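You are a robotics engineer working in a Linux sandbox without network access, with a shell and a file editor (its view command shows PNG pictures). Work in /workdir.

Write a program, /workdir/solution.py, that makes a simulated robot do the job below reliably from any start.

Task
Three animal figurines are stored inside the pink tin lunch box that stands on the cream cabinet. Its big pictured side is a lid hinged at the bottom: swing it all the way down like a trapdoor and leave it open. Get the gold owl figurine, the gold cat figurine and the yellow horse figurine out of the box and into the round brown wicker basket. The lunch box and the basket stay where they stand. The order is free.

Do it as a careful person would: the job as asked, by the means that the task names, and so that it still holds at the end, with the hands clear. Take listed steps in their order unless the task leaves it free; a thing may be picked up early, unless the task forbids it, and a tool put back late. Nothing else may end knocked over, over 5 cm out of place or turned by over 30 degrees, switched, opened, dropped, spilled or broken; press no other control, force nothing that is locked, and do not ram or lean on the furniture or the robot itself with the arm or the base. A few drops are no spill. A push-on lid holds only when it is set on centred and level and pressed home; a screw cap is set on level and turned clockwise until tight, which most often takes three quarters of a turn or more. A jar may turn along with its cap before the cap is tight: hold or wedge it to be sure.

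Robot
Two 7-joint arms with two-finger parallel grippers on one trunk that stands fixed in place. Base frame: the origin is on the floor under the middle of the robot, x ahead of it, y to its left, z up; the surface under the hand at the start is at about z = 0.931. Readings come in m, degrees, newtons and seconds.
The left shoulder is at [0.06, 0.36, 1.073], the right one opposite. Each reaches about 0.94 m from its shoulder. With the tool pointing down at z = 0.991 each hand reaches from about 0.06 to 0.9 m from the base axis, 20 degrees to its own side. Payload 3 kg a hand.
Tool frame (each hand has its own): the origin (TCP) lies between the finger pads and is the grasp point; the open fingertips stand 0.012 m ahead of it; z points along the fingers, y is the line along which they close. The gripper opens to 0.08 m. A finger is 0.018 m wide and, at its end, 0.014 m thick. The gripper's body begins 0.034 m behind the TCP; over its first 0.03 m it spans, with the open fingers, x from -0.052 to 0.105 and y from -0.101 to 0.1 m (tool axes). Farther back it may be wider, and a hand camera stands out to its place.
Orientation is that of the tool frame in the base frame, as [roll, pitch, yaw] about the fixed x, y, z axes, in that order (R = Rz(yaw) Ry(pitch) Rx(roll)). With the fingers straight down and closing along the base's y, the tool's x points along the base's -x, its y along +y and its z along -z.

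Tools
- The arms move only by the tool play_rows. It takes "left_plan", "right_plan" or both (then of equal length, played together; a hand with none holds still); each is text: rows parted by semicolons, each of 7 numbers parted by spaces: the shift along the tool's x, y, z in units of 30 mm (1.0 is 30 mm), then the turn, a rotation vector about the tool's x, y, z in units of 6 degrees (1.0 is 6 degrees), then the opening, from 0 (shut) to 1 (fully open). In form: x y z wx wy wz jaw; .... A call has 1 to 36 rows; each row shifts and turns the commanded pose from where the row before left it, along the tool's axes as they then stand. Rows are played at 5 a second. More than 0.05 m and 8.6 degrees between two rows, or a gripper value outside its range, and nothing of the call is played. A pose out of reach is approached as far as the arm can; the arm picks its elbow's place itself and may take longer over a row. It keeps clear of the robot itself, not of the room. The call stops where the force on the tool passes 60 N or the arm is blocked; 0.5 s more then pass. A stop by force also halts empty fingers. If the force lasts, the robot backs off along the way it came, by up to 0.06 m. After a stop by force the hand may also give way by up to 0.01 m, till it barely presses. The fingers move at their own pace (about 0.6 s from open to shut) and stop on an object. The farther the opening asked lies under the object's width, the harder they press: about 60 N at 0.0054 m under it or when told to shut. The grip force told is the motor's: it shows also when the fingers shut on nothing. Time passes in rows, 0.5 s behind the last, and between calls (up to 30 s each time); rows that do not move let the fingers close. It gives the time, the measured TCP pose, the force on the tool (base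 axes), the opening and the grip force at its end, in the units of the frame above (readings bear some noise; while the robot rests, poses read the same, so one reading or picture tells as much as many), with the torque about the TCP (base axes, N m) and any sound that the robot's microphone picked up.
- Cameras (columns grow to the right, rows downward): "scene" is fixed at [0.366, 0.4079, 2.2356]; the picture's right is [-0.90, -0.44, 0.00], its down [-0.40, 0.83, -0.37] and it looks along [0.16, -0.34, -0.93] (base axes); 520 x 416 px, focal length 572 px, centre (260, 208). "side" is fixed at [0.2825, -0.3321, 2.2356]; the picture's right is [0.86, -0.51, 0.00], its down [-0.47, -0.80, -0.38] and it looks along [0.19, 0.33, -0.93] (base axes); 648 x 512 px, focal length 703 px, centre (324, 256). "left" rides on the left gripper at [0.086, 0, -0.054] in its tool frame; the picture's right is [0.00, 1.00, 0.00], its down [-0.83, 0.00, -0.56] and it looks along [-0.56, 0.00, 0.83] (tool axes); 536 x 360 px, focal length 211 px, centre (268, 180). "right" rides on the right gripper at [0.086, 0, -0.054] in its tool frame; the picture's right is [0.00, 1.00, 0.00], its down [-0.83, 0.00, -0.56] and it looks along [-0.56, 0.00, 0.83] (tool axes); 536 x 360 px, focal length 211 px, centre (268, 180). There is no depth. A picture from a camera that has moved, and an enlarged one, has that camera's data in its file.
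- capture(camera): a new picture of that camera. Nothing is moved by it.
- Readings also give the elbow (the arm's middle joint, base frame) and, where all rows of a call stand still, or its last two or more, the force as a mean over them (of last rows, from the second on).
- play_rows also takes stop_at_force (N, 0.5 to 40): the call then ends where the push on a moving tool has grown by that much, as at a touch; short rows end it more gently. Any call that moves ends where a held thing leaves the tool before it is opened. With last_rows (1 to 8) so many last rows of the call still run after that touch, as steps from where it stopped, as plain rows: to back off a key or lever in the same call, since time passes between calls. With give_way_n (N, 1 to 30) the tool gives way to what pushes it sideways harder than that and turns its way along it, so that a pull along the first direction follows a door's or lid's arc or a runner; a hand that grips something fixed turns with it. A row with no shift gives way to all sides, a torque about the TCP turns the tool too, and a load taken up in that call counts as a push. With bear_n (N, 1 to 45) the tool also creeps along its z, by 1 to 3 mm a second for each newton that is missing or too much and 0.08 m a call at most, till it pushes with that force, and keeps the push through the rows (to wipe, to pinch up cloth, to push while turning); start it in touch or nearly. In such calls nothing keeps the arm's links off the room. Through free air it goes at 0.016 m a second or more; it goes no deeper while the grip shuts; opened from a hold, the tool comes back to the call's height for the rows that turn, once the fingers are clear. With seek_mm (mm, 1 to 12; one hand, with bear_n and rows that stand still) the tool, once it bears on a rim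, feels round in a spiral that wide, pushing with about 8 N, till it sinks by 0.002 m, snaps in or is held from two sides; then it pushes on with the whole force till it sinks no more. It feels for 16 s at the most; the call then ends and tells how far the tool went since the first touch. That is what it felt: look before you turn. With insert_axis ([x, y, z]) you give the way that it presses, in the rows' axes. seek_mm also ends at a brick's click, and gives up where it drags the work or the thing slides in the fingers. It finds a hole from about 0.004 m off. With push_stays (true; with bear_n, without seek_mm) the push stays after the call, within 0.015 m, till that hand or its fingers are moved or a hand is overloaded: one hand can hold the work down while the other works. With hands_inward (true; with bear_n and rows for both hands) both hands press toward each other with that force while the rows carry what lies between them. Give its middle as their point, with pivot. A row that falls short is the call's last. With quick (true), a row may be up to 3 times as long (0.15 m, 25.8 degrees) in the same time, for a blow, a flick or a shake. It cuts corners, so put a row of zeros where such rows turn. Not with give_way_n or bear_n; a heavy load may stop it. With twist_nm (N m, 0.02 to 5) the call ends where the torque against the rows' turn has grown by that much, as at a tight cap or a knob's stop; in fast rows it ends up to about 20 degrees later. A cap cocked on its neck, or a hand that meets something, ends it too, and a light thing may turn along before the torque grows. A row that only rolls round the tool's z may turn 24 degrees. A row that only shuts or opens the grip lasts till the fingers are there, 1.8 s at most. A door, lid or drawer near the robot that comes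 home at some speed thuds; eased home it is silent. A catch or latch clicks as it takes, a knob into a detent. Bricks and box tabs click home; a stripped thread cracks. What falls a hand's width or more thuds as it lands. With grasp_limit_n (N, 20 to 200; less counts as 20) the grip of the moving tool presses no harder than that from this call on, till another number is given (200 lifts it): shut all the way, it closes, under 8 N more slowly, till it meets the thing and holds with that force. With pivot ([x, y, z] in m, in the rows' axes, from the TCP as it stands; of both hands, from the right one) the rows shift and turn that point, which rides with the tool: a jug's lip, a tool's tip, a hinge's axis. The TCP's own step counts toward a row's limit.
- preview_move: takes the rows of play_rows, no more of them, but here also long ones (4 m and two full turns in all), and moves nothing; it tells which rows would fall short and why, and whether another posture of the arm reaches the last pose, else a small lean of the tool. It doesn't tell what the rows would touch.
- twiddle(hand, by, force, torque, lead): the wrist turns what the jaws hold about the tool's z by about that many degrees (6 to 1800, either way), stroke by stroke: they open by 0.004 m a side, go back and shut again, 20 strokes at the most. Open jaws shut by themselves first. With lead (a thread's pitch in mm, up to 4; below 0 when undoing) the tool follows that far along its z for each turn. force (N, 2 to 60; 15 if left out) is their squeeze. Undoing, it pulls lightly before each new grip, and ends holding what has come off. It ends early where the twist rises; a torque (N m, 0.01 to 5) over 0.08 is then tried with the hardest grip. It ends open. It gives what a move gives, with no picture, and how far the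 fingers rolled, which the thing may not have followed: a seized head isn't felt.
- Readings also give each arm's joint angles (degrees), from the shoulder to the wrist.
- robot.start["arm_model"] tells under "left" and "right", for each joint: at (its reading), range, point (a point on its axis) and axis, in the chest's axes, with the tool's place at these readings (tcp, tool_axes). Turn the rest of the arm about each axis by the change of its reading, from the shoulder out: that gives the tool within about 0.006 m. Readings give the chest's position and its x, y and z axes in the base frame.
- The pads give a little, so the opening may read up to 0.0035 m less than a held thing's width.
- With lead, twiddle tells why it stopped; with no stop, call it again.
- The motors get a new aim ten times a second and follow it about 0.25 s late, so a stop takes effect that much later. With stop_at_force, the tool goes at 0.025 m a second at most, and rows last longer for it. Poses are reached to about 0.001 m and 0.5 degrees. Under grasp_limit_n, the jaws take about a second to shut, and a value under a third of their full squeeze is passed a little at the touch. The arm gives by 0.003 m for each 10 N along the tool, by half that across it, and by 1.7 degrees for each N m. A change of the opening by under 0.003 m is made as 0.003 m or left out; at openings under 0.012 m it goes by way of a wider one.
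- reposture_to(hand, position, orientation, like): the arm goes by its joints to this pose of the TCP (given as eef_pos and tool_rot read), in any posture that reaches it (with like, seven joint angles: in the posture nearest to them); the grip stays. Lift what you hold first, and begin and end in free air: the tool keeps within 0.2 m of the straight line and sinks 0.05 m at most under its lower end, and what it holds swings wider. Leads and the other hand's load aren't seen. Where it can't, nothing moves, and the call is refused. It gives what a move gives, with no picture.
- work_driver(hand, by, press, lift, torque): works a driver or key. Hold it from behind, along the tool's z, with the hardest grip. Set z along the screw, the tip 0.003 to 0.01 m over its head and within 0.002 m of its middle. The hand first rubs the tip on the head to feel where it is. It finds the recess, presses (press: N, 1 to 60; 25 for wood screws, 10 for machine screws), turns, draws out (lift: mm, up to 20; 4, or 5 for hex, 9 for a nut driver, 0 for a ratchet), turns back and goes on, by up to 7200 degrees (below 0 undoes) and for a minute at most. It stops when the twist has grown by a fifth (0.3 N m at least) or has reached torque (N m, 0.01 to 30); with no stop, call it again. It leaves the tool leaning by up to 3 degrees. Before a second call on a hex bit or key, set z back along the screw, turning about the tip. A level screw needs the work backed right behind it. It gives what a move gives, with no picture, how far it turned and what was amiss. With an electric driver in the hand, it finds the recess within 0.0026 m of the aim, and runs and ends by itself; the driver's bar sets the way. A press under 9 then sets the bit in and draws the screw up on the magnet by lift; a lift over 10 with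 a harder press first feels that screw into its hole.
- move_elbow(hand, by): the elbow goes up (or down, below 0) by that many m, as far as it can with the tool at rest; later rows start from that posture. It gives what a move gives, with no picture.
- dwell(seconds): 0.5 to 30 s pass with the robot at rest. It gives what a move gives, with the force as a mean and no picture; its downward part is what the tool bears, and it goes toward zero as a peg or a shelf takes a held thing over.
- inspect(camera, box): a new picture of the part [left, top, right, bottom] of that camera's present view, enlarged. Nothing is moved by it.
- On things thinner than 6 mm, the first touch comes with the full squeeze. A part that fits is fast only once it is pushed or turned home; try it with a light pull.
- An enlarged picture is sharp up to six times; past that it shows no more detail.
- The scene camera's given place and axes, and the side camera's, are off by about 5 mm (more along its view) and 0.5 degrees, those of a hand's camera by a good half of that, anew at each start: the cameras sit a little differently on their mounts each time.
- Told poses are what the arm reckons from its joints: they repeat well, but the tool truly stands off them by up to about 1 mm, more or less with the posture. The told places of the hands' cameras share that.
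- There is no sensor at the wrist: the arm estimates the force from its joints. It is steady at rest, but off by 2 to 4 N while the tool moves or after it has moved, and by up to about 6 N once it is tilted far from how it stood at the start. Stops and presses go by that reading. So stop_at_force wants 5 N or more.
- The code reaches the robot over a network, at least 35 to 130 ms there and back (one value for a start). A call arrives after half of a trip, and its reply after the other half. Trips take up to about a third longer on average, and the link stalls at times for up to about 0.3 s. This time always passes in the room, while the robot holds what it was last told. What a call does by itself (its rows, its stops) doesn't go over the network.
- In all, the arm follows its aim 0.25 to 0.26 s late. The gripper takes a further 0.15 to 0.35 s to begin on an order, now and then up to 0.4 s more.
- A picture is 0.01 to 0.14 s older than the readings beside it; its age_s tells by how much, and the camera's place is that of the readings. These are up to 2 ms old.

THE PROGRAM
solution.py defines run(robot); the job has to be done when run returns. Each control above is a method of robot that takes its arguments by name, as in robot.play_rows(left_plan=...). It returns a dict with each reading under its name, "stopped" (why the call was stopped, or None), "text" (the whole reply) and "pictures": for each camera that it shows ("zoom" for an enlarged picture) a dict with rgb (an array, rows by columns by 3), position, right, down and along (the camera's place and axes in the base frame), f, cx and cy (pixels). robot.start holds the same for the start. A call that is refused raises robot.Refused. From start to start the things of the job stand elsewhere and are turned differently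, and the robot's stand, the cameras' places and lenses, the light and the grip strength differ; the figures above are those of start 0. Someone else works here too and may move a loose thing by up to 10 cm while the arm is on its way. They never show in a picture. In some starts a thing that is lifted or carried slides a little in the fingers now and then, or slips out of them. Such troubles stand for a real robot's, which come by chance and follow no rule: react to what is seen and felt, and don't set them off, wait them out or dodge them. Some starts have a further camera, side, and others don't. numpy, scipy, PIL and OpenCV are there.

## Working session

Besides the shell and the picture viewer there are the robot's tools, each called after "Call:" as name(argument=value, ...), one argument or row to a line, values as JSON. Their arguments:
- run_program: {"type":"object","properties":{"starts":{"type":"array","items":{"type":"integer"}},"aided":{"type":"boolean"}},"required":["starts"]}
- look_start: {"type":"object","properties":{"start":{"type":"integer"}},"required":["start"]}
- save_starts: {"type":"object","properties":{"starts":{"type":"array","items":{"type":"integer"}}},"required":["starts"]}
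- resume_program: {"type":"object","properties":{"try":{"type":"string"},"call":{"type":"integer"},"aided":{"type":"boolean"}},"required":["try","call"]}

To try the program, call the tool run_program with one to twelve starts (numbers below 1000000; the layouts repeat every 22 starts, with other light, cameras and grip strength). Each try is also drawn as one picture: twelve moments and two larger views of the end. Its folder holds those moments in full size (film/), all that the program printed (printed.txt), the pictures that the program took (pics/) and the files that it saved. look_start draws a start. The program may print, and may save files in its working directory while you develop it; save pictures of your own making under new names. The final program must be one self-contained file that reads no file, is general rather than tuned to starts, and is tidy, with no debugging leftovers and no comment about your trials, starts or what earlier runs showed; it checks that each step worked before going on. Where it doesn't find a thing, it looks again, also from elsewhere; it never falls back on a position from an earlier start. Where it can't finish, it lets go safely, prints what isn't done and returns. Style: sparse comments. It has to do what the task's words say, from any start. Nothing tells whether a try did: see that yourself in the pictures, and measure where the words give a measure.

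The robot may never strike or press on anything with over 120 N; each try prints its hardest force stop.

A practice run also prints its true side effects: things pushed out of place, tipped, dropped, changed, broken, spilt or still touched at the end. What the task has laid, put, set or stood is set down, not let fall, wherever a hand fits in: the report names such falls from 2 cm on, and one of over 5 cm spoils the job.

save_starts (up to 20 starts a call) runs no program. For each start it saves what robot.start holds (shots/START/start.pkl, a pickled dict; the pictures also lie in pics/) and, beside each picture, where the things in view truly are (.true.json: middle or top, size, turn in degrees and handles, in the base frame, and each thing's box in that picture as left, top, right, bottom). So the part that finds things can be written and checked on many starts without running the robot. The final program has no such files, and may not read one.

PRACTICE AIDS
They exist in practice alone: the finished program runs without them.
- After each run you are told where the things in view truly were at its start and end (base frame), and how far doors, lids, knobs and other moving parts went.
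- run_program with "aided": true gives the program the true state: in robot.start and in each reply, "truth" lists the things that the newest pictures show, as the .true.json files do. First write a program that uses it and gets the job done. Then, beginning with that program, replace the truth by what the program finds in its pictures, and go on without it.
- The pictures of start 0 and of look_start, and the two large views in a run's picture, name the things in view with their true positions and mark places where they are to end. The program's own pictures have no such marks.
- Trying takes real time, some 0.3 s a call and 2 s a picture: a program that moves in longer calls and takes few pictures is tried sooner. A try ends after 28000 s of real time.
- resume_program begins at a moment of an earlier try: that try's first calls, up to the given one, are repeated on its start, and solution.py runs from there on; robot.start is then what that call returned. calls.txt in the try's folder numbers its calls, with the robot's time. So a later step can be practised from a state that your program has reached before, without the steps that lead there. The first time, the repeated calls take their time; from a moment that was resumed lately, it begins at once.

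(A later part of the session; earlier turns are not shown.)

```bash
cd /workdir && cat dev/p6_sight.py
```

```text
# ---------------------------------------------------------------- pictures

CAMERAS = ("scene", "side", *HANDS)
MERIT = attrgetter("merit")
WIDE, NARROW = (0.025, 0.018, 0.012, 0.008), (0.008, 0.005, 0.003, 0.002)
MEDIUM = (0.012, *NARROW)
TO_TONES = np.array([[1 / 3, 1 / 3, 1 / 3], [1, -1, 0], [0, -1, 1]], np.float32).T


def ramp(value, no, yes):
    """Runs from -1 at no to 1 at yes."""
    return np.clip(2 * (value - no) / (yes - no) - 1, -1, 1)


def sample(image, pixels):
    spots = np.clip(pixels, -99, 9999).astype(np.float32).reshape(len(pixels), -1, 2)
    return cv2.remap(image, spots, None, cv2.INTER_LINEAR).reshape(pixels.shape[:-1] + image.shape[2:])


def lattice(frame, xs, ys):
    return to_world(frame, np.stack(np.meshgrid(xs, ys, 0.0, indexing="ij"), -1)[:, :, 0])


def camera_frame(picture):
    return aim(picture["position"], np.array(picture["along"]), np.array(picture["right"]))


class View:
    """A picture as tones: the logarithms of brightness, red over green and blue over green."""

    def __init__(self, camera, picture, robot_balls):
        self.index = CAMERAS.index(camera)
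        self.told = camera_frame(picture)
        self.frame = self.told
        self.focal, self.centre = picture["f"], np.array([picture["cx"], picture["cy"]]) - 0.5
        rgb = cv2.GaussianBlur(np.asarray(picture["rgb"], np.float32), (0, 0), 0.8)
        self.glare = (rgb.max(-1) > 250).astype(np.float32)
        self.tones, self.plain = np.log(rgb + 12) @ TO_TONES, (rgb + 12) @ TO_TONES
        away = robot_balls[:, :3] - self.eye
        cover = np.sqrt(np.maximum(norm(away) ** 2 - robot_balls[:, 3] ** 2, 0))
        free = (self.rays(4) @ away.T < cover).all(-1)
        self.free = cv2.resize(free.astype(np.float32), rgb.shape[1::-1], interpolation=cv2.INTER_NEAREST)

    @property
    def eye(self):
        return self.frame[:3, 3]

    def corrected(self, offset):
        return self.told @ pose(offset[:3], turn(offset[3:], 1))

    def rays(self, step):
        rows, columns = self.tones.shape[:2]
        pixels = np.stack(np.meshgrid(np.arange(0, columns, step), np.arange(0, rows, step)), -1) + (step - 1) / 2
        flat = (pixels - self.centre) / self.focal
        return unit(np.dstack([flat, np.ones(flat.shape[:2])])) @ self.frame[:3, :3].T

    def project(self, points, frame=None):
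        local = to_local(self.frame if frame is None else frame, points)
        return self.centre + self.focal * local[..., :2] / np.maximum(local[..., 2:], 1e-4)

    def pixels_per_metre(self, points):
        return self.focal / np.maximum(to_local(self.frame, points)[..., 2], 0.02)

    def commonest_tone(self, points):
        """The commonest of the brighter tones at the points; None if few of them are in sight."""
        pixels = self.project(points.reshape(-1, 3))
        tones = sample(self.tones, pixels)[sample(self.free * (1 - self.glare), pixels) > 0.99]
        if len(tones) < 40:
            return None
        tones = tones[tones[:, 0] > np.percentile(tones[:, 0], 95) - 0.4]
        tones = tones[::1 + len(tones) // 400]
        alike = norm((tones[:, None] - tones) / (0.25, 0.03, 0.03)) < 1
        return tones[alike[alike.sum(1).argmax()]].mean(0)

    def find_edges(self, strokes, span):
        """Looks across each stroke for an edge. Gives the normals, the distances in pixels, and which had one."""
        ends = self.project(strokes)
        along = unit(ends[:, 1] - ends[:, 0])
        normals = along[:, ::-1] * (1, -1)
        reach = np.maximum(span * self.pixels_per_metre(strokes[:, 0]), 3)[:, None]
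        share = np.linspace(-1, 1, 49)
        spots = (ends[:, None, :1] + (reach * share)[..., None, None] * normals[:, None, None]
                 + np.linspace(-3, 3, 4)[:, None] * along[:, None, None])
        step = (np.maximum(reach / 24, 1) * normals)[:, None, None]
        ahead, behind = sample(self.plain, spots + step).mean(2), sample(self.plain, spots - step).mean(2)
        contrast = norm((ahead - behind) * (1, 2, 2)) / ahead[..., :1].mean(1).clip(12)
        peaks = (contrast == ndimage.maximum_filter1d(contrast, 3, axis=1)) & (np.abs(share) < 1) & (contrast > 0.05)
        merit = peaks * contrast / (contrast + 0.2) * np.exp(-share ** 2)
        return normals, reach[:, 0] * share[merit.argmax(1)], peaks.any(1)


def visible_strokes(thing, view, room):
    strokes, shown = thing.outline(view.eye)
    pixels = view.project(strokes[:, 0])
    inside = (pixels > 4).all(1) & (pixels < np.array(view.free.shape[::-1]) - 5).all(1)
    shown = np.flatnonzero(shown & inside & (sample(view.free, pixels) > 0.99))
    return shown[room.shows(view.eye, strokes[shown, 0])]


def in_sight(figure, views, room):
    others = room.without(figure.name)
    return all(len(visible_strokes(figure, view, others)) > 0.4 * figure.outline(view.eye)[1].sum() for view in views)


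@dataclass
class Fit:
    """A thing with its covariance. If the cameras' offsets are found with it, they follow it in the covariance."""
    thing: object
    covariance: np.ndarray
    offsets: np.ndarray = None
    share: float = 0.0  # of the visible outline that met an edge
    count: int = 0

    @property
    def merit(self):
        return self.share * self.count / (self.count + 20)


def edge_equations(prior, change, view, room, span):
    """For each visible stroke: how it moves with the unknowns, its distance to an edge, its scale, if it has one."""
    def slopes(places):
        return ((np.array(places) - view.project(strokes[:, 0])) * normals).sum(-1).T / 1e-5

    own = len(change) - (0 if prior.offsets is None else prior.offsets.size)
    slot = slice(own + 6 * view.index, own + 6 * view.index + 6)
    if prior.offsets is not None:
        view.frame = view.corrected(prior.offsets[view.index] + change[slot])
    thing = prior.thing.changed(change[:own])
    shown = visible_strokes(thing, view, room.with_thing(thing))
    jacobian = np.zeros((len(shown), len(change)))
    if not len(shown):
        return jacobian, [], [], np.zeros(0, bool)
    strokes = thing.outline(view.eye)[0][shown]
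    normals, distances, found = view.find_edges(strokes, span)
    jacobian[:, :own] = slopes([view.project(prior.thing.changed(change[:own] + step).outline(view.eye)[0][shown, 0])
                                for step in 1e-5 * np.eye(own)])
    if prior.offsets is not None:
        offset = prior.offsets[view.index] + change[slot]
        jacobian[:, slot] = slopes([view.project(strokes[:, 0], view.corrected(offset + step))
                                    for step in 1e-5 * np.eye(6)])
    return jacobian, distances, view.pixels_per_metre(strokes[:, 0]), found


def fit_edges(prior, views, room, spans, change=None):
    """Draws the outline onto the edges in the views: an iterated Kalman update with a narrowing search."""
    change = np.zeros(len(prior.covariance)) if change is None else change
    for span in spans:
        columns = zip(*(edge_equations(prior, change, view, room, span) for view in views))
        jacobian, distances, scales, found = map(np.concatenate, columns)
        if len(found) < 15:
            return replace(prior, share=0.0, count=0)
        targets = distances + jacobian @ change
        for width in (0.8, 0.5, 0.3, 0.25):
            misses = targets - jacobian @ change
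            weights = found * (1 + (misses / (width * np.maximum(span * scales, 3))) ** 2) ** -2
            weights /= 1 + ((0.001 + 0.1 * span) * scales) ** 2
            information = np.linalg.inv(prior.covariance) + jacobian.T * weights @ jacobian
            change = np.linalg.solve(information, jacobian.T * weights @ targets)
    offsets = None if prior.offsets is None else prior.offsets + change[-prior.offsets.size:].reshape(-1, 6)
    share = (found & (np.abs(misses) < 0.7 + 0.0005 * scales)).mean()
    return Fit(prior.thing.changed(change), np.linalg.inv(information), offsets, share, len(found))


def best_fit(prior, views, room, spans, tries, enough=0.85):
    """Fits from several first guesses, till one is good."""
    draws = np.random.default_rng(3).multivariate_normal(np.zeros(len(prior.covariance)), prior.covariance, tries - 1)
    best = fit_edges(prior, views, room, spans)
    for change in 0.7 * draws:
        if best.share > enough or not best.count:
            break
        best = max(best, fit_edges(prior, views, room, spans, change), key=MERIT)
    return best


def refit(thing, play, views, room):
    """Fits a thing where it was, or near by if that is clearly better."""
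    fit = fit_edges(Fit(thing, play / 100), views, room, NARROW[2:]) if views else Fit(thing, play)
    if fit.count > 25 and fit.share < 0.88:
        moved = best_fit(Fit(thing, play), views, room, NARROW, 8, 0.9)
        if moved.share > fit.share + 0.08 and moved.count > 0.8 * fit.count:
            return moved
    return fit


def spread(*sigmas):
    return np.diag(np.hstack(sigmas) ** 2)


def pink(view):
    light, red, blue = cv2.split(view.tones)
    return np.minimum(ramp(0.5 * red + blue + 0.12 * np.minimum(light, 0), 0.02, 0.1),
                      ramp(light + red, -0.9, -0.5))


def brown(view):
    light, red, blue = cv2.split(view.tones)
    return np.minimum.reduce([ramp(light, -0.45, -0.75), ramp(red, -0.05, 0.08), ramp(red + blue, 0.65, 0.45)])


def votes(views, maps, points):
    """What the views' maps say of the points, summed; a view that doesn't show a point says nothing."""
    return sum(sample(shade * view.free, view.project(points)) for view, shade in zip(views, maps))


def summits(scores, count):
    tops = np.flatnonzero(scores == ndimage.maximum_filter(scores, 7))
    return zip(*np.unravel_index(tops[np.argsort(-scores.flat[tops])[:count]], scores.shape))


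def guess_box(views, room):
    """The place where a block of the box's size looks pink from all sides."""
    floor = lattice(pose(room.table * UP), np.arange(0.2, 1.2, 0.01), np.arange(-0.8, 0.8, 0.01))
    maps = [pink(view) for view in views]
    column = sum(votes(views, maps, floor + height * UP) for height in (0.01, 0.05, 0.13, 0.17))
    patch = lattice(np.eye(4), *[np.arange(-14, 15) * 0.01] * 2)
    yaws = np.arange(-70, 71, 5)
    depth = (Box.BACK + 0.01) / 2
    stamps = [1 + ramp(block_distance(patch @ turn(UP, yaw), (-depth, -Box.HALF, -1), (depth, Box.HALF, 1)),
                       0.005, -0.005) for yaw in yaws]
    scores = np.array([cv2.filter2D(column, -1, stamp / stamp.sum()) for stamp in stamps])
    if room.box:
        scores[:, norm(floor - room.box.point(depth, 0, 0)) > 0.16] = -99
    k, i, j = next(summits(scores, 1))
    frame = pose(floor[i, j] + Box.HINGE * UP - depth * heading(yaws[k]), turn(UP, yaws[k]))
    return replace(room.box, frame=frame) if room.box else Box(frame, 1.0, 8)


def guess_baskets(views, room):
    """Places on the top where a tub of the basket's size looks brown from all sides, and what is round it doesn't."""
    floor = lattice(pose(room.table * UP), np.arange(0.1, 1.2, 0.01), np.arange(-0.9, 0.9, 0.01))
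    maps = [brown(view) for view in views]
    column = sum(votes(views, maps, floor + height * UP) for height in (0.04, 0.07, 0.095))
    radius = norm(lattice(np.eye(4), *[np.arange(-12, 13) * 0.01] * 2))
    inner, outer = radius < 0.075, (radius > 0.085) & (radius < 0.125)
    scores = cv2.filter2D(column, -1, inner / inner.sum() - 0.8 * outer / outer.sum())
    scores[(room.inland(floor) < 0) | (room.shelf_distance(floor) < 0.04) | (room.box.distance(floor) < 0.04)] = -99
    return [Basket(floor[i, j], 0.081, 0.097) for i, j in summits(scores, 3)]


def find_shelf(views, frame):
    """The near corner of the dark shelf beside the box, as a frame that is square with the box's."""
    floor = lattice(frame, np.arange(-0.6, 0.2, 0.005), np.arange(0.08, 0.55, 0.005))
    seen = np.array([votes([view], [ramp(view.tones @ (1, -3, 0), -0.6, -1)], floor) for view in views])
    dark = np.where(seen.min(0) < 0, seen.min(0), seen.max(0))
    stamp = np.zeros((41, 41))
    stamp[14:, 14:] = -1 / (27 ** 2 - 21 ** 2)
    stamp[20:, 20:] = 1 / 21 ** 2
    scores = cv2.filter2D(dark, -1, stamp, borderType=cv2.BORDER_CONSTANT)
    spot = next(summits(scores, 1))
    return pose(floor[spot], frame[:3, :3]) @ pose((-0.012, -0.006, 0)) if scores[spot] > 1 else None


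def find_top(views, frame):
    """The front, back and right edges of the cabinet's top, in the box's frame."""
    steps = np.arange(-0.9, 0.6, 0.005)
    floor, profiles = lattice(frame, steps, steps), np.zeros((3, len(steps)))
    for view in views:
        pixels = view.project(floor)
        tones, free = sample(view.tones, pixels), (sample(view.free, pixels) > 0.99) & (steps < 0.2)
        cream = free & (norm(tones / (0.5, 0.1, 0.1)) < 1)
        for profile, (axis, way) in zip(profiles, ((0, -1), (0, 1), (1, -1))):
            step = np.minimum(norm((np.roll(tones, -2 * way, axis) - tones) * (1, 3, 3)), 0.15) ** 2
            inside = cream & np.roll(cream, 4 * way, axis)
            profile += (step * inside * np.roll(free, -2 * way, axis)).sum(1 - axis)
    beyond = [steps < -0.1, steps > Box.BACK - 0.01, steps < -0.2]
    return tuple(steps[np.argmax(profiles * beyond, 1)])


def clues(view, name, room, place):
    """Per pixel: how much it looks like the figurine, and the direction of the edge there (as a doubled angle)."""
    size = view.free.shape[::-1]
    per_mm = view.pixels_per_metre(place) / 1000
    shrink = min(1.3 / per_mm, 1)
    tones = cv2.resize(view.tones, None, fx=shrink, fy=shrink, interpolation=cv2.INTER_AREA)
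    per_mm *= shrink
    down, across = np.gradient(tones * np.float32((1, 1.5, 1.5)), axis=(0, 1))
    strength = (across ** 2 + down ** 2).sum(-1)
    edges = np.dstack([(across ** 2 - down ** 2).sum(-1), 2 * (across * down).sum(-1)]) / (strength[..., None] + 0.003)
    light, red, blue = cv2.split(tones)
    yellow = ramp(blue, -0.25, -0.5)
    green = np.minimum(ramp(red, 0, -0.1), ramp(light, -0.5, -0.8))
    if name == "owl":
        busy = np.uint8(np.clip(np.sqrt(strength) * per_mm * 2000, 0, 255))
        look = np.minimum(ramp(cv2.medianBlur(busy, 2 * int(3 + 4 * per_mm) + 1) / 2000, 0.025, 0.06), -yellow)
    else:
        look = yellow if name == "cat" else np.maximum(yellow, green)
    maps = cv2.resize(np.dstack([look, cv2.GaussianBlur(edges, (0, 0), per_mm)]).astype(np.float32), size)
    free = view.free.copy()
    for other in room.without(name).figures.values():
        for ball in other.balls():
            radius = (ball[3] + 0.001) * view.pixels_per_metre(ball[:3])
            cv2.circle(free, view.project(ball[:3]).clip(-9999, 9999).astype(int), int(radius), 0, -1)
    return maps * free[..., None]


def likeness(figure, views, maps, shifts, room=None):
    """How well the figurine, at each of the shifts, agrees with the views."""
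    total, count = np.zeros(len(shifts)), 0
    for view, seen in zip(views, maps):
        strokes, shown = figure.outline(view.eye)
        strokes = strokes[visible_strokes(figure, view, room) if room else shown]
        if len(strokes) < 20:
            continue
        ends = view.project(strokes)
        x, y = unit(ends[:, 1] - ends[:, 0]).T
        outward = np.column_stack([-y, x]) * np.maximum(0.0025 * view.pixels_per_metre(figure.middle), 2)
        pixels = view.project(strokes[:, 0] + shifts[:, None])
        on, inside, outside = (sample(seen, pixels + way * outward) for way in (0, -1, 1.5))
        core = sample(seen, view.project(figure.balls()[12:, :3] + shifts[:, None]))[..., 0].mean(1)
        total += (on[..., 1] * (y * y - x * x) - on[..., 2] * 2 * x * y
                  + 0.2 * (inside[..., 0] - outside[..., 0]) + 0.15 * core[:, None]).sum(1)
        count += len(strokes)
    return total / (count + 15)


def stances(name, scale, upright):
    """The figurine standing or lying in all directions, on the level 0 and with its middle over the origin."""
    def laid(axes):
        figure = Figure(name, pose(np.zeros(3), axes), scale)
        balls = figure.balls()
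        return figure.shifted((*-figure.middle[:2], (balls[:, 3] - balls[:, 2]).max()))

    def lying(roll):
        return min((laid(turn(EY, tilt) @ turn(UP, roll)) for tilt in range(70, 115, 3)), key=lambda f: f.middle[2])

    rolls = range(0, 360, 30 if name == "horse" else 90)
    return [laid(turn(UP, yaw) @ figure.frame[:3, :3])
            for figure in ([laid(np.eye(3))] if upright else map(lying, rolls)) for yaw in range(0, 360, 15)]


def best_shift(figure, views, maps, step):
    shifts = lattice(np.eye(4), *[np.arange(-6, 7) * step] * 2).reshape(-1, 3)
    scores = likeness(figure, views, maps, shifts)
    return scores.max(), figure.shifted(shifts[scores.argmax()])


def settled(figure, room):
    balls = figure.balls()
    return figure.shifted((room.level(balls[:, :3]) + balls[:, 3] - balls[:, 2]).max() * UP)


def tumble(guess, views, maps, room):
    """Rolls and tilts a figurine at random, in ever smaller steps, and keeps each step that fits the views better."""
    random = np.random.default_rng(4)
    for step in np.geomspace(25, 4, 100):
        figure = settled(guess[1].changed([0, 0, 0, *random.normal(0, step, 3), 0]), room)
        guess = max(guess, best_shift(figure, views, maps, step / 10000), key=SCORE)
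    return guess[1]


def variants(figure, views, maps):
    """The figurine at the sizes, heights and turns about its own axis that fit the views best."""
    tried = [Figure(figure.name, shifted(figure.frame @ pose(np.zeros(3), turn(UP, spin)), up * UP), scale)
             for scale, up, spin in product((0.96, 1, 1.04), (-0.002, 0, 0.002), range(0, 360, 15))]
    return sorted((best_shift(one, views, maps, 0.0012) for one in tried), key=SCORE)[-3:]


def refine_figure(figure, views, maps, room, play=0.006):
    """Fits the figurine to the edges near by. Returns its likeness and the figurine."""
    loose = 1 if figure.upright else 4
    covariance = spread(play, play, 0.0007 * loose, loose, loose, 15, 0.012)
    covariance[3:6, 3:6] += 200 * np.outer(figure.frame[:3, 2], figure.frame[:3, 2])
    figure = fit_edges(Fit(figure, covariance), views, room, (0.004, 0.003, 0.003, 0.002)).thing
    return likeness(figure, views, maps, np.zeros((1, 3)), room.without(figure.name))[0], figure


def colour_heat(upright, views, maps, room, floor):
    """For each place on the floor, how much the space over it has the figurine's colour."""
    heat = 0
    for view, seen in zip(views, maps):
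        shown = room.shows(view.eye, floor.reshape(-1, 3) + 0.025 * UP).reshape(floor.shape[:2])
        for height in (0.005, 0.025, 0.042, 0.06) if upright else (0.01, 0.02, 0.03):
            heat += np.maximum(sample(seen[..., 0], view.project(floor + height * UP)), -0.4) * shown
    return cv2.GaussianBlur(heat, (0, 0), 1.9)


def outline_heat(figures, views, maps, floor):
    """For each place on the floor, the best likeness of the figures when they are put there."""
    heat = np.zeros(floor.shape[:2])
    for tile in product([slice(first, first + 19) for first in range(0, len(floor), 19)], repeat=2):
        places = floor[tile].reshape(-1, 3)
        middle = places.mean(0)
        heat[tile].flat = np.max([likeness(f.shifted(middle), views, maps, places - middle) for f in figures], 0)
    return heat


def find_figure(last, views, room, around, radius):
    """Searches the surfaces round a place. Returns the best likeness and the figurine that has it."""
    name, others = last.name, room.without(last.name)
    maps = [clues(view, name, room, around) for view in views]
    floor = lattice(pose(around), *[np.arange(-radius, radius, 0.004)] * 2)
    floor[..., 2] = room.level(floor)
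    taken = (others.distance(floor + 0.025 * UP, floors=False) < 0.007) | (room.inland(floor) < -0.01)
    guesses, varied = [], []
    for upright in (True, False):
        figures = stances(name, last.scale, upright)
        # The owl mirrors what is round it and has no colour to go by.
        heat = (outline_heat(figures[:24:6 if upright else 1], views, maps, floor) if name == "owl" else
                colour_heat(upright, views, maps, others, floor))
        found = [best_shift(figure.shifted(floor[spot]), views, maps, 0.0035)
                 for spot, figure in product(summits(np.where(taken, -99, heat), 4), figures)]
        found = [best_shift(figure, views, maps, 0.002) for _, figure in sorted(found, key=SCORE)[-12:]]
        guesses += sorted(found, key=SCORE)[-3:]
        varied += variants(guesses[-1][1], views, maps)
    if norm(last.middle - around) < radius:
        guesses.append(best_shift(settled(last, room), views, maps, 0.002))
    score, best = max((refine_figure(figure, views, maps, room) for _, figure in guesses + varied), key=SCORE)
    if score > 0.6 and best.upright:
        return score, best
    askew = max((refine_figure(tumble(guess, views, maps, room), views, maps, room) for guess in guesses[2:]),
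                key=SCORE)
    return askew if askew[0] > score + 0.05 else (score, best)
```

```bash
cd /workdir && cat dev/harness.py dev/t2.py dev/summ.sh dev/pics.py dev/track.py dev/ed.py; ./build.sh dev
```

```text
# ======== DEV HARNESS
import pickle,time,builtins,traceback,functools
_log=open("log.txt","w")
def log(*a): builtins.print(*a,file=_log,flush=True)
np.set_printoptions(precision=4, suppress=True, linewidth=200)
T={}; DATA=[]; JOB=[]; LABEL=['']; EVENTS=[]
def absorb(rep):
    for t in rep.get('truth',[]):
        if 'figurine' in t['name'] and t['size'][2]>0.1: continue
        T[t['name']]=t
def _call(s,control,_old=Rig.call,**kw):
    try: rep=_old(s,control,**kw)
    except Trouble as e: log('   !!',e); EVENTS.append('refused'); raise
    absorb(rep); s.ncalls=getattr(s,'ncalls',0)+1
    if control in('play_rows','reposture_to'):
        h=kw.get('hand') or ('left' if 'left_plan' in kw else 'right')
        log('     #%d'%s.ncalls,control[:4],h[0],rep['clock'],rep[h+'_eef_pos'],'F',rep[h+'_ft_force'],'w',rep[h+'_gripper_width'],'q',s.joints(h).round().astype(int),
              'dq %d'%np.abs(s.joints(h)-kw['like']).max() if 'like' in kw else '',JOB and 'gap %.3f'%s.gaps(JOB[0].room,h,s.arms[h].centres(s.joints(h)[None]))[0,:-len(HAND_OUTLINE)].min(),(rep['stopped'] or '')[:75])
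    return rep
Rig.call=_call
def _look(s,camera,target=None,radius=None,_old=Watch.look):
    v=_old(s,camera,target,radius); rig=s.rig; p=dict(rig.state['pictures']['zoom']); p['rgb']=cv2.imencode('.png',p['rgb'])[1]
    DATA.append(dict(label=LABEL[-1],cam=camera,pic=p,truth=dict(T),tools={h:rig.tool(h) for h in HANDS},q={h:rig.joints(h) for h in HANDS},w={h:rig.width(h) for h in HANDS},
        offset=s.offsets[v.index].copy(),white=s.whites[v.index],room=dump_room(s.room)))
    log('     pic',len(DATA)-1,camera,'zoom' if radius else ''); return v
Watch.look=_look
def dump_room(r): return dict(table=r.table,box=r.box and (r.box.frame,r.box.scale,r.box.angle),basket=r.basket and (r.basket.foot,r.basket.radius,r.basket.height),shelf=r.shelf,top=r.top,edges=r.edges,figures={n:(f.frame,f.scale) for n,f in r.figures.items()})
def fig_err(f):
    t=T.get(f.name+' figurine')
    if not t: return '%s at %s up %.2f'%(f.name,f.middle.round(3),f.frame[2,2])
    if t['tilt']>10 or not f.upright: return '%s lying? est %s up %.2f true %s tilt %s'%(f.name,f.middle.round(3),f.frame[2,2],t['centre'],t['tilt'])
    g=true_fig(f.name,t); head=lambda f:to_world(f.frame,f.scale*np.array([f.shape.grips[0].point]))[0]
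    return '%s err %s %.0fdeg'%(f.name,((head(f)-head(g))*1000).round(1),norm(twist(f.frame,g.frame)))
def errs():
    r=JOB[0].room; out=[]
    if r.box and 'lunch box lid' in T:
        t=true_box(T); b=r.box; out.append('box err %s true %s'%(np.r_[to_local(t.frame,b.frame[:3,3])*1000,twist(t.frame,b.frame)[2],(b.scale-t.scale)*100,b.angle-t.angle].round(1),t.frame[:2,3]))
    elif r.box: out.append('box %s %.1f'%(r.box.frame[:3,3].round(4),r.box.angle))
    if r.basket and 'wicker basket' in T:
        t=T['wicker basket']; k=r.basket; out.append('basket err %s true %s'%((np.r_[k.foot[:2]-t['centre'][:2],k.foot[2]-t['foot_top_z'][0],k.radius-t['size'][0]/2,k.height-t['size'][2]]*1000).round(1),t['centre'][:2]))
    elif r.basket: out.append('basket %s'%r.basket.foot.round(4))
    return ' '.join(out)
def trace(owner,name,after=None,before=lambda *a:''):
    old=globals()[name] if owner is None else getattr(owner,name)
    def new(*a,**k):
        t0=time.process_time(); LABEL.append(name+' '+str(before(*a)))
        try: r=old(*a,**k)
        except Trouble as e:
            log(LABEL[-1],'TROUBLE',e)
            if not hasattr(e,'seen'): e.seen=1; EVENTS.append(f'#{JOB[0].rig.ncalls} {LABEL[-1]}: {str(e)[:70]}')
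            raise
        finally: lab=LABEL.pop()
        log(lab,'%.1fs'%(time.process_time()-t0),after(r,*a) if after else ''); return r
    if owner is None: globals()[name]=new
    else: setattr(owner,name,new)
def tr(t,*a): return t and 'hand %s lean %.0f w %.4f open %.4f fall %.3f cost %.1f %s goal %s'%(t.hand,np.degrees(np.arccos(-t.grasp[2,2])),t.width,t.opening,t.fall,t.cost,'BASKET' if t.basket else 'LID',t.goal[:3,3].round(3))
trace(None,'best_fit',lambda r,*a:'%s share %.2f n %d'%(type(r.thing).__name__,r.share,r.count))
trace(None,'plan_transfer',tr); trace(None,'plan_onward',tr); trace(None,'plan_lid',lambda r,*a:r[:2]); trace(None,'plan_views',lambda r,*a:r[0])
trace(None,'find_figure',lambda r,*a:'%.2f %s'%(r[0],fig_err(r[1])))
trace(Watch,'compare',lambda r,*a:'%.2f %s | prior %s'%(r[0],fig_err(r[1]),fig_err(a[1])))
trace(Watch,'take_box',lambda r,*a:'%.2f '%r.share+errs())
trace(None,'refit',lambda r,*a:'%s share %.2f n %d views %d'%(type(r.thing).__name__,r.share,r.count,len(a[2])))
for n in('find_basket','check_basket','survey'): trace(Watch,n,lambda r,*a:errs())
trace(Watch,'find_furniture',lambda r,s,*a:(s.room.shelf is not None and to_local(s.room.top,s.room.shelf[:3,3]).round(3),np.round(s.room.edges,3)))
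trace(Watch,'examine',lambda r,*a:len(r),lambda s,p,r,*h:(p.round(3),r)); trace(Job,'open_lid')
for n in('line_up','grip','carry','let_go','confirm','advance'): trace(Job,n,None,lambda s,n,*a:n)
def _init(s,robot,_old=Job.__init__): _old(s,robot); JOB.append(s)
Job.__init__=_init
def run(robot,_old=run):
    absorb(robot.start)
    try: _old(robot)
    except BaseException: log(traceback.format_exc()); raise
    finally:
        pickle.dump(DATA,open('data.pkl','wb')); builtins.print('events:',EVENTS,'cpu %.0f'%time.process_time())
from util import *
import time
def desc(t,room,f):
    if t is None: return 'NONE !!!!!!!!'
    z=room.box.frame[:3,:3].T@t.grasp[:3,:3]; P=to_local(t.grasp,to_world(f.frame,f.scale*np.array([g.point for g in f.shape.grips]))); g=norm(P).argmin()
    return '%s c%.1f t%.0f y%.0f g%d%+.0f palm%.0f play%.0f fall%.0f'%(t.hand[0],t.cost,np.degrees(np.arccos(-z[2,2]))*np.sign(z[2,0]),np.degrees(np.arctan(-z[0,1]/z[1,1])),g,P[g,2]*1000,room.without(f.name).clearance(t.grasp,PALM)*1000,(t.opening-t.width)*500,t.fall*1000)
for k in eval(sys.argv[1]):
    rig=rig_at(load_start(k)); room=true_room(load_truth(k)); room.box.angle=88.2; s=f'{k}'
    for h in HANDS: rig.state[h+'_joint angles']=PARKED
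    for n in SHAPES:
        s+=' || '+n[0]
        for _ in range(2):
            f=room.figures[n]
            try: t=plan_transfer(rig,room,f,False)
            except Trouble: s+=' NONE!!!'; del room.figures[n]; break
            s+=' '+(desc(t,room,f) if not t.basket else '| c%.1f f%.0f'%(t.cost,t.fall*1000))
            room.figures[n]=replace(f,frame=t.goal@np.linalg.inv(t.grasp)@f.frame)
    print(s.replace(' fall0',''),flush=True)
#!/bin/bash
for d in "$@"; do echo "== $d"; grep -v '^     \|^let_go [a-z]* [0-9]\|^grip [a-z]* [0-9]\|^line_up [a-z]* [0-9]\|^confirm\|^carry [a-z]* [0-9]\|^advance\|^best_fit\|^refit\|^plan_views\|^take_box\|^find_basket\|^find_furn\|^check\|^open_lid  [0-9]' $d/log.txt | cut -c1-170; done
import sys; sys.path.insert(0,'/workdir/dev')
from show import *
def room_of(d):
    r=d['room']; return Room(r['table'],r['box'] and Box(*r['box']),r['basket'] and Basket(*r['basket']),r['shelf'],{n:Figure(n,*f) for n,f in r['figures'].items()},r['top'],r['edges'])
def view_of(d):
    v=View(d['cam'],d['pic'],rig_of(d).balls_before(d['cam'])); v.frame=v.corrected(d['offset'])
    if d['white'] is not None: v.tones-=d['white']
    return v
if __name__=='__main__':
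    L=[]
    for a in sys.argv[1:]:
        run,idx=a.split(':'); D=load_data(run)
        for i in map(int,idx.split(',')):
            d=D[i]; r=room_of(d); L.append((overlay(d['pic']['rgb'],view_of(d),[t for t in (r.box,r.basket,*r.figures.values()) if t],r),f"{run[-3:]} {i} {d['label'][:24]}"))
    sheet(L,'a',3 if len(L)!=4 else 2)
import sys; sys.path.insert(0,'/workdir/dev')
from util import *
run,name=sys.argv[1:3]
D=pickle.load(open(glob.glob(f'/workdir/runs/{run}*/data.pkl')[0],'rb')); last=None
for i,d in enumerate(D):
    T=d['truth']
    if name+' figurine' not in T or 'lunch box lid' not in T: continue
    b=true_box(T); t=T[name+' figurine']
    s='box %s yaw %.1f | %s in box %s yaw %.0f tilt %s | basket rel %s'%(b.frame[:2,3],np.degrees(np.arctan2(b.frame[1,0],b.frame[0,0])),name,(to_local(b.frame,np.array(t['centre']))*1000).round(),t['yaw'],t['tilt'],(np.subtract(t['centre'],T['wicker basket']['centre'])*1000).round())
    if s!=last: print(i,d['label'][:14],s)
    last=s
def sub(f,a,b):
    import glob
    f=glob.glob(f'/workdir/dev/{f}*.py')[0]
    s=open(f).read(); assert s.count(a)==1,(f,s.count(a),a); open(f,'w').write(s.replace(a,b))
def block(f,a,b,new):
    import glob
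    f=glob.glob(f'/workdir/dev/{f}*.py')[0]
    s=open(f).read(); i=s.index(a); j=s.index(b,i+1) if b else len(s); open(f,'w').write(s[:i]+new+s[j:])
2207 solution.py
```

```bash
cd /workdir/dev && export OMP_NUM_THREADS=1; (timeout 560 python t2.py "range(11)" > /tmp/a.txt 2>&1 & timeout 560 python t2.py "range(11,22)" > /tmp/b.txt 2>&1 & wait); cat /tmp/a.txt /tmp/b.txt
```

```text
0 || h l c3.4 t-50 y-0 g0-2 palm5 play10 | c0.3 f0 || c r c2.8 t80 y-8 g0+1 palm11 play4 | c0.4 f0 || o l c3.0 t80 y15 g0+1 palm8 play4 | c0.4 f0
1 || h l c1.8 t80 y0 g0+1 palm12 play10 | c0.4 f0 || c r c1.9 t80 y-7 g0+1 palm12 play4 | c0.4 f0 || o l c2.5 t80 y15 g0+1 palm9 play4 | c0.4 f0
2 || h l c0.6 t80 y-0 g0+1 palm14 play10 | c0.9 f0 || c r c2.1 t80 y-15 g0+1 palm8 play4 | c0.4 f0 || o l c2.3 t80 y15 g0+1 palm8 play4 | c1.4 f0
3 || h l c0.6 t75 y-1 g0-2 palm11 play10 | c1.0 f0 || c r c1.3 t80 y-8 g0+1 palm13 play6 | c1.5 f0 || o l c2.2 t80 y14 g0+1 palm10 play6 | c3.3 f6
4 || h l c0.6 t80 y1 g0+1 palm14 play10 | c0.4 f0 || c r c1.5 t80 y-7 g0+1 palm10 play4 | c0.4 f0 || o l c2.4 t80 y16 g0+1 palm7 play4 | c0.3 f0
5 || h r c0.3 t80 y0 g0-2 palm13 play10 | c0.3 f0 || c r c2.6 t80 y-7 g0+1 palm12 play3 | c0.4 f0 || o l c3.5 t80 y8 g0+1 palm11 play2 | c0.3 f0
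6 || h r c0.6 t80 y-1 g0-2 palm12 play10 | c0.9 f0 || c r c1.6 t80 y-8 g0-2 palm9 play4 | c0.3 f0 || o l c2.4 t80 y14 g0+1 palm8 play4 | c1.4 f0
7 || h l c1.3 t80 y0 g0+1 palm11 play10 | c1.5 f0 || c l c2.9 t80 y-7 g0-2 palm9 play4 | c0.6 f0 || o l c2.9 t80 y15 g0+1 palm8 play4 | c1.0 f0
8 || h l c3.9 t-50 y-1 g0+1 palm6 play10 | c0.7 f0 || c l c2.9 t-50 y-23 g0-2 palm7 play4 | c1.5 f0 || o l c3.1 t80 y14 g0+1 palm8 play4 | c2.8 f6
9 || h l c0.5 t80 y-0 g0+1 palm15 play10 | c0.4 f0 || c r c2.3 t80 y-8 g0+1 palm11 play4 | c0.4 f0 || o l c3.0 t80 y15 g0+1 palm7 play3 | c1.0 f0
10 || h r c0.6 t80 y-0 g0-2 palm12 play10 | c2.1 f3 || c r c3.8 t80 y-8 g0+1 palm11 play2 | c2.5 f3 || o l c3.9 t80 y15 g0+1 palm9 play2 | c4.5 f12
11 || h l c1.7 t80 y-0 g0-2 palm12 play10 | c1.6 f0 || c l c2.6 t-50 y-15 g0+1 palm11 play4 | c1.0 f0 || o l c2.6 t80 y15 g0+1 palm8 play4 | c1.9 f0
12 || h l c1.0 t80 y0 g0-2 palm11 play10 | c2.2 f3 || c r c1.8 t80 y-7 g0+1 palm12 play4 | c2.5 f3 || o l c2.6 t80 y15 g0+1 palm8 play4 | c5.2 f12
13 || h l c1.1 t80 y-0 g0-2 palm13 play10 | c0.3 f0 || c r c3.1 t-50 y-15 g0+1 palm10 play4 | c0.2 f0 || o l c2.4 t80 y15 g0+1 palm8 play4 | c0.7 f0
14 || h l c0.7 t80 y0 g0-2 palm12 play10 | c0.4 f0 || c l c3.3 t-50 y-15 g0+1 palm9 play4 | c0.4 f0 || o l c3.3 t-50 y23 g0-2 palm10 play3 | c0.9 f0
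15 || h l c0.7 t80 y0 g0+1 palm13 play10 | c0.9 f0 || c r c1.9 t80 y-15 g0+1 palm9 play6 | c0.3 f0 || o l c2.2 t80 y15 g0+1 palm8 play4 | c0.9 f0
16 || h r c0.6 t80 y1 g0-2 palm12 play10 | c0.4 f0 || c r c2.1 t80 y-14 g0+1 palm9 play4 | c1.2 f0 || o l c2.9 t80 y16 g0+1 palm8 play3 | c0.9 f0
17 || h l c1.0 t80 y-0 g0-2 palm10 play10 | c1.1 f0 || c r c2.3 t80 y-8 g0+1 palm12 play4 | c1.6 f0 || o l c2.6 t80 y15 g0+1 palm9 play4 | c2.8 f6
18 || h l c4.1 t-50 y-0 g0-2 palm5 play10 | c0.3 f0 || c l c4.5 t-50 y-23 g0-2 palm6 play3 | c0.8 f0 || o l c4.4 t85 y30 g0+1 palm11 play3 | c1.0 f0
19 || h r c0.2 t80 y0 g0-2 palm13 play10 | c0.9 f0 || c r c2.0 t80 y-15 g0+1 palm8 play4 | c0.4 f0 || o r c2.2 t80 y15 g0+1 palm9 play4 | c1.0 f0
20 || h l c1.1 t80 y0 g0-2 palm12 play10 | c0.3 f0 || c r c2.7 t80 y-8 g0+1 palm10 play3 | c0.3 f0 || o l c3.0 t80 y15 g0+1 palm8 play3 | c0.4 f0
21 || h r c0.4 t80 y-0 g0+1 palm15 play10 | c0.3 f0 || c r c3.6 t80 y-15 g0+1 palm7 play3 | c0.4 f0 || o l c4.2 t80 y15 g0+1 palm9 play2 | c0.3 f0
```

```bash
cd /workdir && dev/summ.sh runs/019_start93 | head -150; python dev/track.py 019_start93 cat | cut -c1-130
```

```text
== runs/019_start93
survey  4.1s box err [ 0.5  1.9 -0.4 -0.3  0.1 -0.1] true [0.548 0.091] basket err [ 1.5  0.5 -0.4 -0.8  1.4] true [0.602, -0.223]
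plan_lid  0.4s ((10, -0.075, -1), 'right')
find_figure  3.8s 0.79 cat err [-0.9  0.2  0.8] 1deg
find_figure  7.6s 0.73 horse err [-1.3 -0.5  0.4] 2deg
find_figure  5.7s 0.61 owl err [-0.8  0.1  1.1] 1deg
examine (array([0.568, 0.091, 0.935]), 0.11) 18.2s 0
plan_transfer  1.0s hand left lean 75 w 0.0107 open 0.0307 fall 0.000 cost -0.2 LID goal [0.406 0.056 1.002]
compare  0.1s 0.73 horse err [-1.7  1.4  0.9] 1deg | prior horse err [-1.3 -0.5  0.4] 2deg
compare  0.1s 0.65 horse err [-2.3  1.4  0.3] 1deg | prior horse err [-1.5 -1.6 -0.1] 1deg
plan_transfer  1.3s hand right lean 0 w 0.0107 open 0.0307 fall 0.000 cost 0.3 BASKET goal [ 0.599 -0.249  0.997]
   !! reposture_to was refused: it found no way there; nothing moved
compare  0.1s 0.76 horse err [-0.5 -0.5  0.6] 1deg | prior horse err [-1.5 -1.6 -0.1] 1deg
compare  0.1s 0.53 horse err [-5.6  1.1 -0.9] 5deg | prior horse err [-6.5 -0.1 -1.1] 2deg
plan_transfer  2.6s hand right lean 80 w 0.0287 open 0.0347 fall 0.000 cost 2.9 LID goal [0.423 0.057 1.006]
compare  0.1s 0.81 cat err [-2.6  1.9  0.3] 1deg | prior cat err [-0.9  0.2  0.8] 1deg
carry cat TROUBLE the cat slid in the fingers
compare  0.1s 0.55 owl err [1.  1.3 0.6] 2deg | prior owl err [0.2 0.1 1.1] 1deg
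find_figure  4.6s 0.72 cat err [ 0.3  0.3 -0.9] 3deg
examine (array([0.571, 0.091, 0.935]), 0.11) 9.3s 0
plan_transfer  10.4s hand right lean 80 w 0.0274 open 0.0354 fall 0.000 cost 3.8 LID goal [0.426 0.051 1.007]
compare  0.1s 0.80 cat err [ 1.4  1.3 -1.3] 3deg | prior cat err [ 0.3  0.3 -0.9] 3deg
grip cat TROUBLE the cat wasn't gripped
compare  0.1s 0.30 owl err [-2.8  5.2  0.6] 3deg | prior owl err [-1.   6.3  0.6] 2deg
find_figure  7.4s 0.57 cat err [1.5 0.6 0.7] 4deg
examine (array([0.572, 0.092, 0.934]), 0.11) 9.9s 0
plan_transfer  TROUBLE the cat is hard to get at
plan_transfer  8.1s hand left lean 64 w 0.0363 open 0.0443 fall 0.000 cost 6.1 LID goal [0.428 0.049 0.976]
compare  0.1s 0.33 owl err [-1.9  4.9  0.8] 8deg | prior owl err [-2.8  5.2  0.6] 3deg
compare  0.1s 0.64 owl err [-0.7  0.4  1.5] 2deg | prior owl err [-0.5  0.9  1.3] 9deg
plan_transfer  2.7s hand right lean 0 w 0.0332 open 0.0532 fall 0.000 cost 0.3 BASKET goal [ 0.628 -0.202  0.998]
compare  0.1s 0.64 owl err [0.5 0.1 1. ] 1deg | prior owl err [-0.5  0.9  1.3] 9deg
compare  0.1s 0.57 owl err [ 0.8  0.5 -0.4] 4deg | prior owl err [ 2.5  0.9 -0.2] 8deg
plan_transfer  9.2s hand right lean 75 w -0.0000 open 0.0800 fall 0.000 cost 19.0 LID goal [ 0.554 -0.     0.991]
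compare  0.1s 0.39 cat err [ 2.4 -0.   0.6] 8deg | prior cat err [ 1.5 -0.4  0.7] 4deg
compare  0.1s 0.21 cat err [-27.3  12.1  -1.6] 4deg | prior cat err [-27.7  13.6  -1.3] 5deg
find_figure  7.5s 0.58 cat err [ 0.4 -0.1  0.4] 2deg
examine (array([0.572, 0.086, 0.934]), 0.11) 9.8s 0
plan_transfer  9.2s hand right lean 76 w -0.0000 open 0.0800 fall 0.000 cost 13.0 LID goal [ 0.555 -0.001  0.995]
compare  0.1s 0.66 cat err [ 0.8  1.1 -0.5] 3deg | prior cat err [ 0.4 -0.1  0.4] 2deg
compare  0.1s 0.15 cat err [-28.6  15.6  -1.7] 5deg | prior cat err [-29.4  15.7  -1.9] 2deg
find_figure  4.7s 0.65 cat err [ 0.1 -0.3  0.4] 1deg
examine (array([0.576, 0.086, 0.934]), 0.11) 7.1s 0
plan_transfer  9.4s hand right lean 79 w -0.0000 open 0.0800 fall 0.000 cost 11.8 LID goal [ 0.557 -0.003  0.997]
compare  0.1s 0.70 cat err [ 0.5  1.7 -0.1] 3deg | prior cat err [ 0.1 -0.3  0.4] 1deg
compare  0.1s 0.22 cat err [-27.8  13.7  -1.5] 7deg | prior cat err [-29.3  13.8  -1.5] 1deg
find_figure  4.7s 0.64 cat err [0.8 0.5 0.3] 1deg
examine (array([0.578, 0.084, 0.934]), 0.11) 7.0s 0
plan_transfer  9.6s hand right lean 75 w 0.0000 open 0.0800 fall 0.000 cost 11.4 LID goal [ 0.561 -0.003  0.993]
compare  0.1s 0.69 cat err [ 0.3  2.5 -0.2] 2deg | prior cat err [0.8 0.5 0.3] 1deg
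compare  0.1s 0.20 cat err [-25.6  13.6  -1.7] 1deg | prior cat err [-26.8  14.2  -1.4] 1deg
find_figure  4.6s 0.64 cat err [ 1.  -0.5  0.2] 2deg
examine (array([0.582, 0.083, 0.934]), 0.11) 7.9s 0
plan_transfer  9.4s hand right lean 75 w -0.0000 open 0.0800 fall 0.000 cost 10.1 LID goal [ 0.564 -0.006  0.995]
compare  0.1s 0.65 cat err [ 0.3  1.7 -0.5] 3deg | prior cat err [ 1.  -0.5  0.2] 2deg
compare  0.1s 0.24 cat err [-19.8  15.3  -1.3] 5deg | prior cat err [-19.1  16.5  -1.5] 1deg
find_figure  4.7s 0.65 cat err [ 0.7 -0.6  0.2] 2deg
examine (array([0.586, 0.081, 0.935]), 0.11) 8.0s 0
plan_transfer  9.6s hand right lean 71 w 0.0000 open 0.0800 fall 0.000 cost 8.3 LID goal [ 0.567 -0.007  0.988]
compare  0.1s 0.68 cat err [ 0.8  1.1 -0.3] 4deg | prior cat err [ 0.7 -0.6  0.2] 2deg
compare  0.1s 0.31 cat err [-15.5  15.2  -1.5] 0deg | prior cat err [-15.3  16.1  -1.8] 1deg
find_figure  4.6s 0.68 cat err [0.1 0.4 0.6] 5deg
examine (array([0.592, 0.077, 0.935]), 0.11) 7.7s 0
plan_transfer  9.2s hand right lean 70 w 0.0000 open 0.0800 fall 0.000 cost 8.8 LID goal [ 0.568 -0.013  0.989]
compare  0.1s 0.65 cat err [-0.   3.   0.3] 4deg | prior cat err [0.1 0.4 0.6] 5deg
compare  0.1s 0.35 cat err [-12.   12.8  -1.6] 9deg | prior cat err [-12.6  12.7  -1.7] 4deg
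find_figure  4.0s 0.66 cat err [ 1.3 -0.4  0.3] 4deg
examine (array([0.598, 0.071, 0.935]), 0.11) 5.9s 0
plan_transfer  9.7s hand right lean 70 w 0.0000 open 0.0800 fall 0.000 cost 9.0 LID goal [ 0.57  -0.019  0.99 ]
compare  0.1s 0.63 cat err [ 1.   1.4 -0.5] 4deg | prior cat err [ 1.3 -0.4  0.3] 4deg
compare  0.1s 0.36 cat err [-9.4 10.6 -1.8] 2deg | prior cat err [-9.7 11.4 -1.5] 2deg
find_figure  4.7s 0.67 cat err [1.2 0.1 0.2] 2deg
examine (array([0.6  , 0.068, 0.934]), 0.11) 6.9s 0
plan_transfer  9.3s hand right lean 76 w -0.0000 open 0.0800 fall 0.000 cost 9.2 LID goal [ 0.565 -0.019  0.992]
compare  0.1s 0.58 cat err [ 0.8  1.  -0.6] 6deg | prior cat err [1.2 0.1 0.2] 2deg
compare  0.1s 0.35 cat err [-9.  11.7 -1.7] 1deg | prior cat err [-10.3  12.   -1.6] 2deg
find_figure  4.5s 0.65 cat err [ 0.8 -0.  -0.2] 0deg
examine (array([0.599, 0.065, 0.935]), 0.11) 7.7s 0
plan_transfer  9.2s hand right lean 72 w 0.0000 open 0.0800 fall 0.000 cost 9.1 LID goal [ 0.564 -0.022  0.991]
compare  0.1s 0.69 cat err [ 1.2  2.1 -0.8] 3deg | prior cat err [ 0.8 -0.  -0.2] 0deg
compare  0.1s 0.36 cat err [-8.7 10.9 -3.3] 1deg | prior cat err [-8.6 11.6 -3.1] 1deg
find_figure  4.2s 0.70 cat err [ 0.7 -0.5 -0.2] 1deg
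examine (array([0.598, 0.063, 0.935]), 0.11) 7.1s 0
plan_transfer  8.5s hand right lean 69 w 0.0000 open 0.0800 fall 0.000 cost 9.1 LID goal [ 0.562 -0.021  0.987]
compare  0.1s 0.68 cat err [ 0.9  1.6 -0.5] 1deg | prior cat err [ 0.7 -0.5 -0.2] 1deg
compare  0.1s 0.34 cat err [-8.5 11.4 -3. ] 4deg | prior cat err [-9.1 11.4 -2.7] 0deg
find_figure  3.9s 0.69 cat err [ 1.3 -0.2 -0.9] 1deg
examine (array([0.598, 0.061, 0.935]), 0.11) 4.5s 0
plan_transfer  8.3s hand right lean 69 w -0.0000 open 0.0800 fall 0.000 cost 8.9 LID goal [ 0.562 -0.028  0.99 ]
compare  0.1s 0.69 cat err [ 2.4  1.4 -1.2] 5deg | prior cat err [ 1.3 -0.2 -0.9] 1deg
compare  0.1s 0.36 cat err [-8.2 11.2 -3.3] 5deg | prior cat err [-7.7 11.1 -3.2] 3deg
find_figure  4.2s 0.67 cat err [ 1.1  0.4 -0.6] 3deg
examine (array([0.599, 0.057, 0.935]), 0.11) 5.7s 0
plan_transfer  8.4s hand right lean 67 w -0.0000 open 0.0800 fall 0.000 cost 8.9 LID goal [ 0.561 -0.029  0.988]
compare  0.1s 0.64 cat err [ 0.5  1.5 -1. ] 1deg | prior cat err [ 1.1  0.4 -0.6] 3deg
compare  0.1s 0.35 cat err [-6.5  9.4 -3. ] 11deg | prior cat err [-6.2  8.7 -2.6] 3deg
find_figure  4.2s 0.68 cat err [ 0.8 -0.7  0.2] 6deg
examine (array([0.599, 0.055, 0.935]), 0.11) 5.7s 0
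plan_transfer  5.4s hand right lean 85 w 0.0287 open 0.0487 fall 0.000 cost 10.7 LID goal [0.45  0.053 1.007]
compare  0.1s 0.59 cat err [-1.   1.1 -0.4] 4deg | prior cat err [ 0.8 -0.7  0.2] 6deg
grip cat TROUBLE the cat wasn't gripped
examine (array([0.599, 0.052, 0.935]), 0.11) TROUBLE the lunch box isn't as expected
survey  TROUBLE the lunch box wasn't found
survey  TROUBLE the lunch box wasn't found
survey  3.3s box err [ 0.9  2.5 -0.3  0.2 -0.1 -0.1] true [0.604 0.045] basket err [ 1.5  0.4 -0.3 -0.6  1.2] true [0.602, -0.223]
find_figure  4.7s 0.67 cat err [2.1 0.5 0.4] 3deg
examine (array([0.625, 0.044, 0.935]), 0.11) 6.1s 0
plan_transfer  10.2s hand right lean 70 w -0.0000 open 0.0800 fall 0.000 cost 7.9 LID goal [ 0.6   -0.044  0.99 ]
compare  0.1s 0.70 cat err [1.3 2.6 0.2] 2deg | prior cat err [2.1 0.5 0.4] 3deg
compare  0.1s 0.39 cat err [-5.3  5.5 -1.6] 5deg | prior cat err [-6.2  6.1 -1.5] 3deg
find_figure  4.5s 0.69 cat err [ 3.7  0.4 -2.1] 1deg
examine (array([0.625, 0.046, 0.935]), 0.11) 7.8s 0
plan_transfer  9.9s hand right lean 68 w 0.0000 open 0.0800 fall 0.000 cost 8.2 LID goal [ 0.602 -0.046  0.989]
compare  0.1s 0.73 cat err [ 2.4  1.6 -2.4] 1deg | prior cat err [ 3.7  0.4 -2.1] 1deg
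compare  0.1s 0.43 cat err [-3.5  4.1 -2.1] 1deg | prior cat err [-4.8  4.2 -2.1] 1deg
0 survey  box [0.548 0.091] yaw -4.0 | cat in box [ 24. -66.  43.] yaw -94 tilt 0 | basket rel [-35. 247.   0.]
11 examine (array box [0.55  0.091] yaw -4.0 | cat in box [ 25. -65.  43.] yaw -94 tilt 0 | basket rel [-32. 247.   0.]
36 examine (array box [0.549 0.09 ] yaw -4.0 | cat in box [ 39. -61.  43.] yaw -16 tilt 0 | basket rel [-18. 249.   0.]
46 examine (array box [0.551 0.084] yaw -4.0 | cat in box [ 58. -77.  43.] yaw -34 tilt 0 | basket rel [  1. 226.   0.]
56 confirm owl box [0.55  0.085] yaw -3.4 | cat in box [ 58. -78.  43.] yaw -34 tilt 0 | basket rel [  1. 227.   0.]
69 confirm cat box [0.551 0.086] yaw -4.6 | cat in box [ 58. -77.  43.] yaw -35 tilt 0 | basket rel [  1. 228.   0.]
81 confirm cat box [0.554 0.084] yaw -4.0 | cat in box [ 58. -77.  43.] yaw -35 tilt 0 | basket rel [  4. 226.   0.]
91 confirm cat box [0.557 0.082] yaw -3.4 | cat in box [ 57. -78.  43.] yaw -34 tilt 0 | basket rel [  7. 224.   0.]
101 confirm cat box [0.563 0.081] yaw -5.1 | cat in box [ 55. -76.  43.] yaw -36 tilt 0 | basket rel [  9. 223.   0.]
111 confirm cat box [0.568 0.079] yaw -7.5 | cat in box [ 48. -77.  43.] yaw -38 tilt 0 | basket rel [  4. 219.   0.]
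121 confirm cat box [0.576 0.075] yaw -11.5 | cat in box [ 44. -78.  43.] yaw -41 tilt 0 | basket rel [  2. 213.   0.]
131 confirm cat box [0.578 0.072] yaw -13.3 | cat in box [ 44. -77.  43.] yaw -42 tilt 0 | basket rel [  1. 210.   0.]
141 confirm cat box [0.579 0.07 ] yaw -13.9 | cat in box [ 42. -78.  43.] yaw -44 tilt 0 | basket rel [ -1. 207.   0.]
153 confirm cat box [0.577 0.068] yaw -14.5 | cat in box [ 43. -78.  43.] yaw -44 tilt 0 | basket rel [ -3. 205.   0.]
163 confirm cat box [0.576 0.066] yaw -15.0 | cat in box [ 43. -78.  43.] yaw -45 tilt 0 | basket rel [ -5. 203.   0.]
173 confirm cat box [0.576 0.063] yaw -16.3 | cat in box [ 42. -77.  43.] yaw -46 tilt 0 | basket rel [ -7. 200.   0.]
181 confirm cat box [0.58  0.059] yaw -18.6 | cat in box [ 40. -77.  43.] yaw -49 tilt 0 | basket rel [ -9. 196.   0.]
189 confirm cat box [0.579 0.058] yaw -18.6 | cat in box [ 39. -78.  43.] yaw -49 tilt 0 | basket rel [-11. 195.   0.]
197 examine (array box [0.604 0.045] yaw -8.6 | cat in box [ 37. -76.  43.] yaw -39 tilt 0 | basket rel [ 27. 187.   0.]
227 confirm cat box [0.604 0.045] yaw -8.6 | cat in box [ 37. -77.  43.] yaw -39 tilt 0 | basket rel [ 27. 186.   0.]
237 confirm cat box [0.606 0.045] yaw -9.2 | cat in box [ 36. -77.  43.] yaw -39 tilt 0 | basket rel [ 27. 186.   0.]
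```

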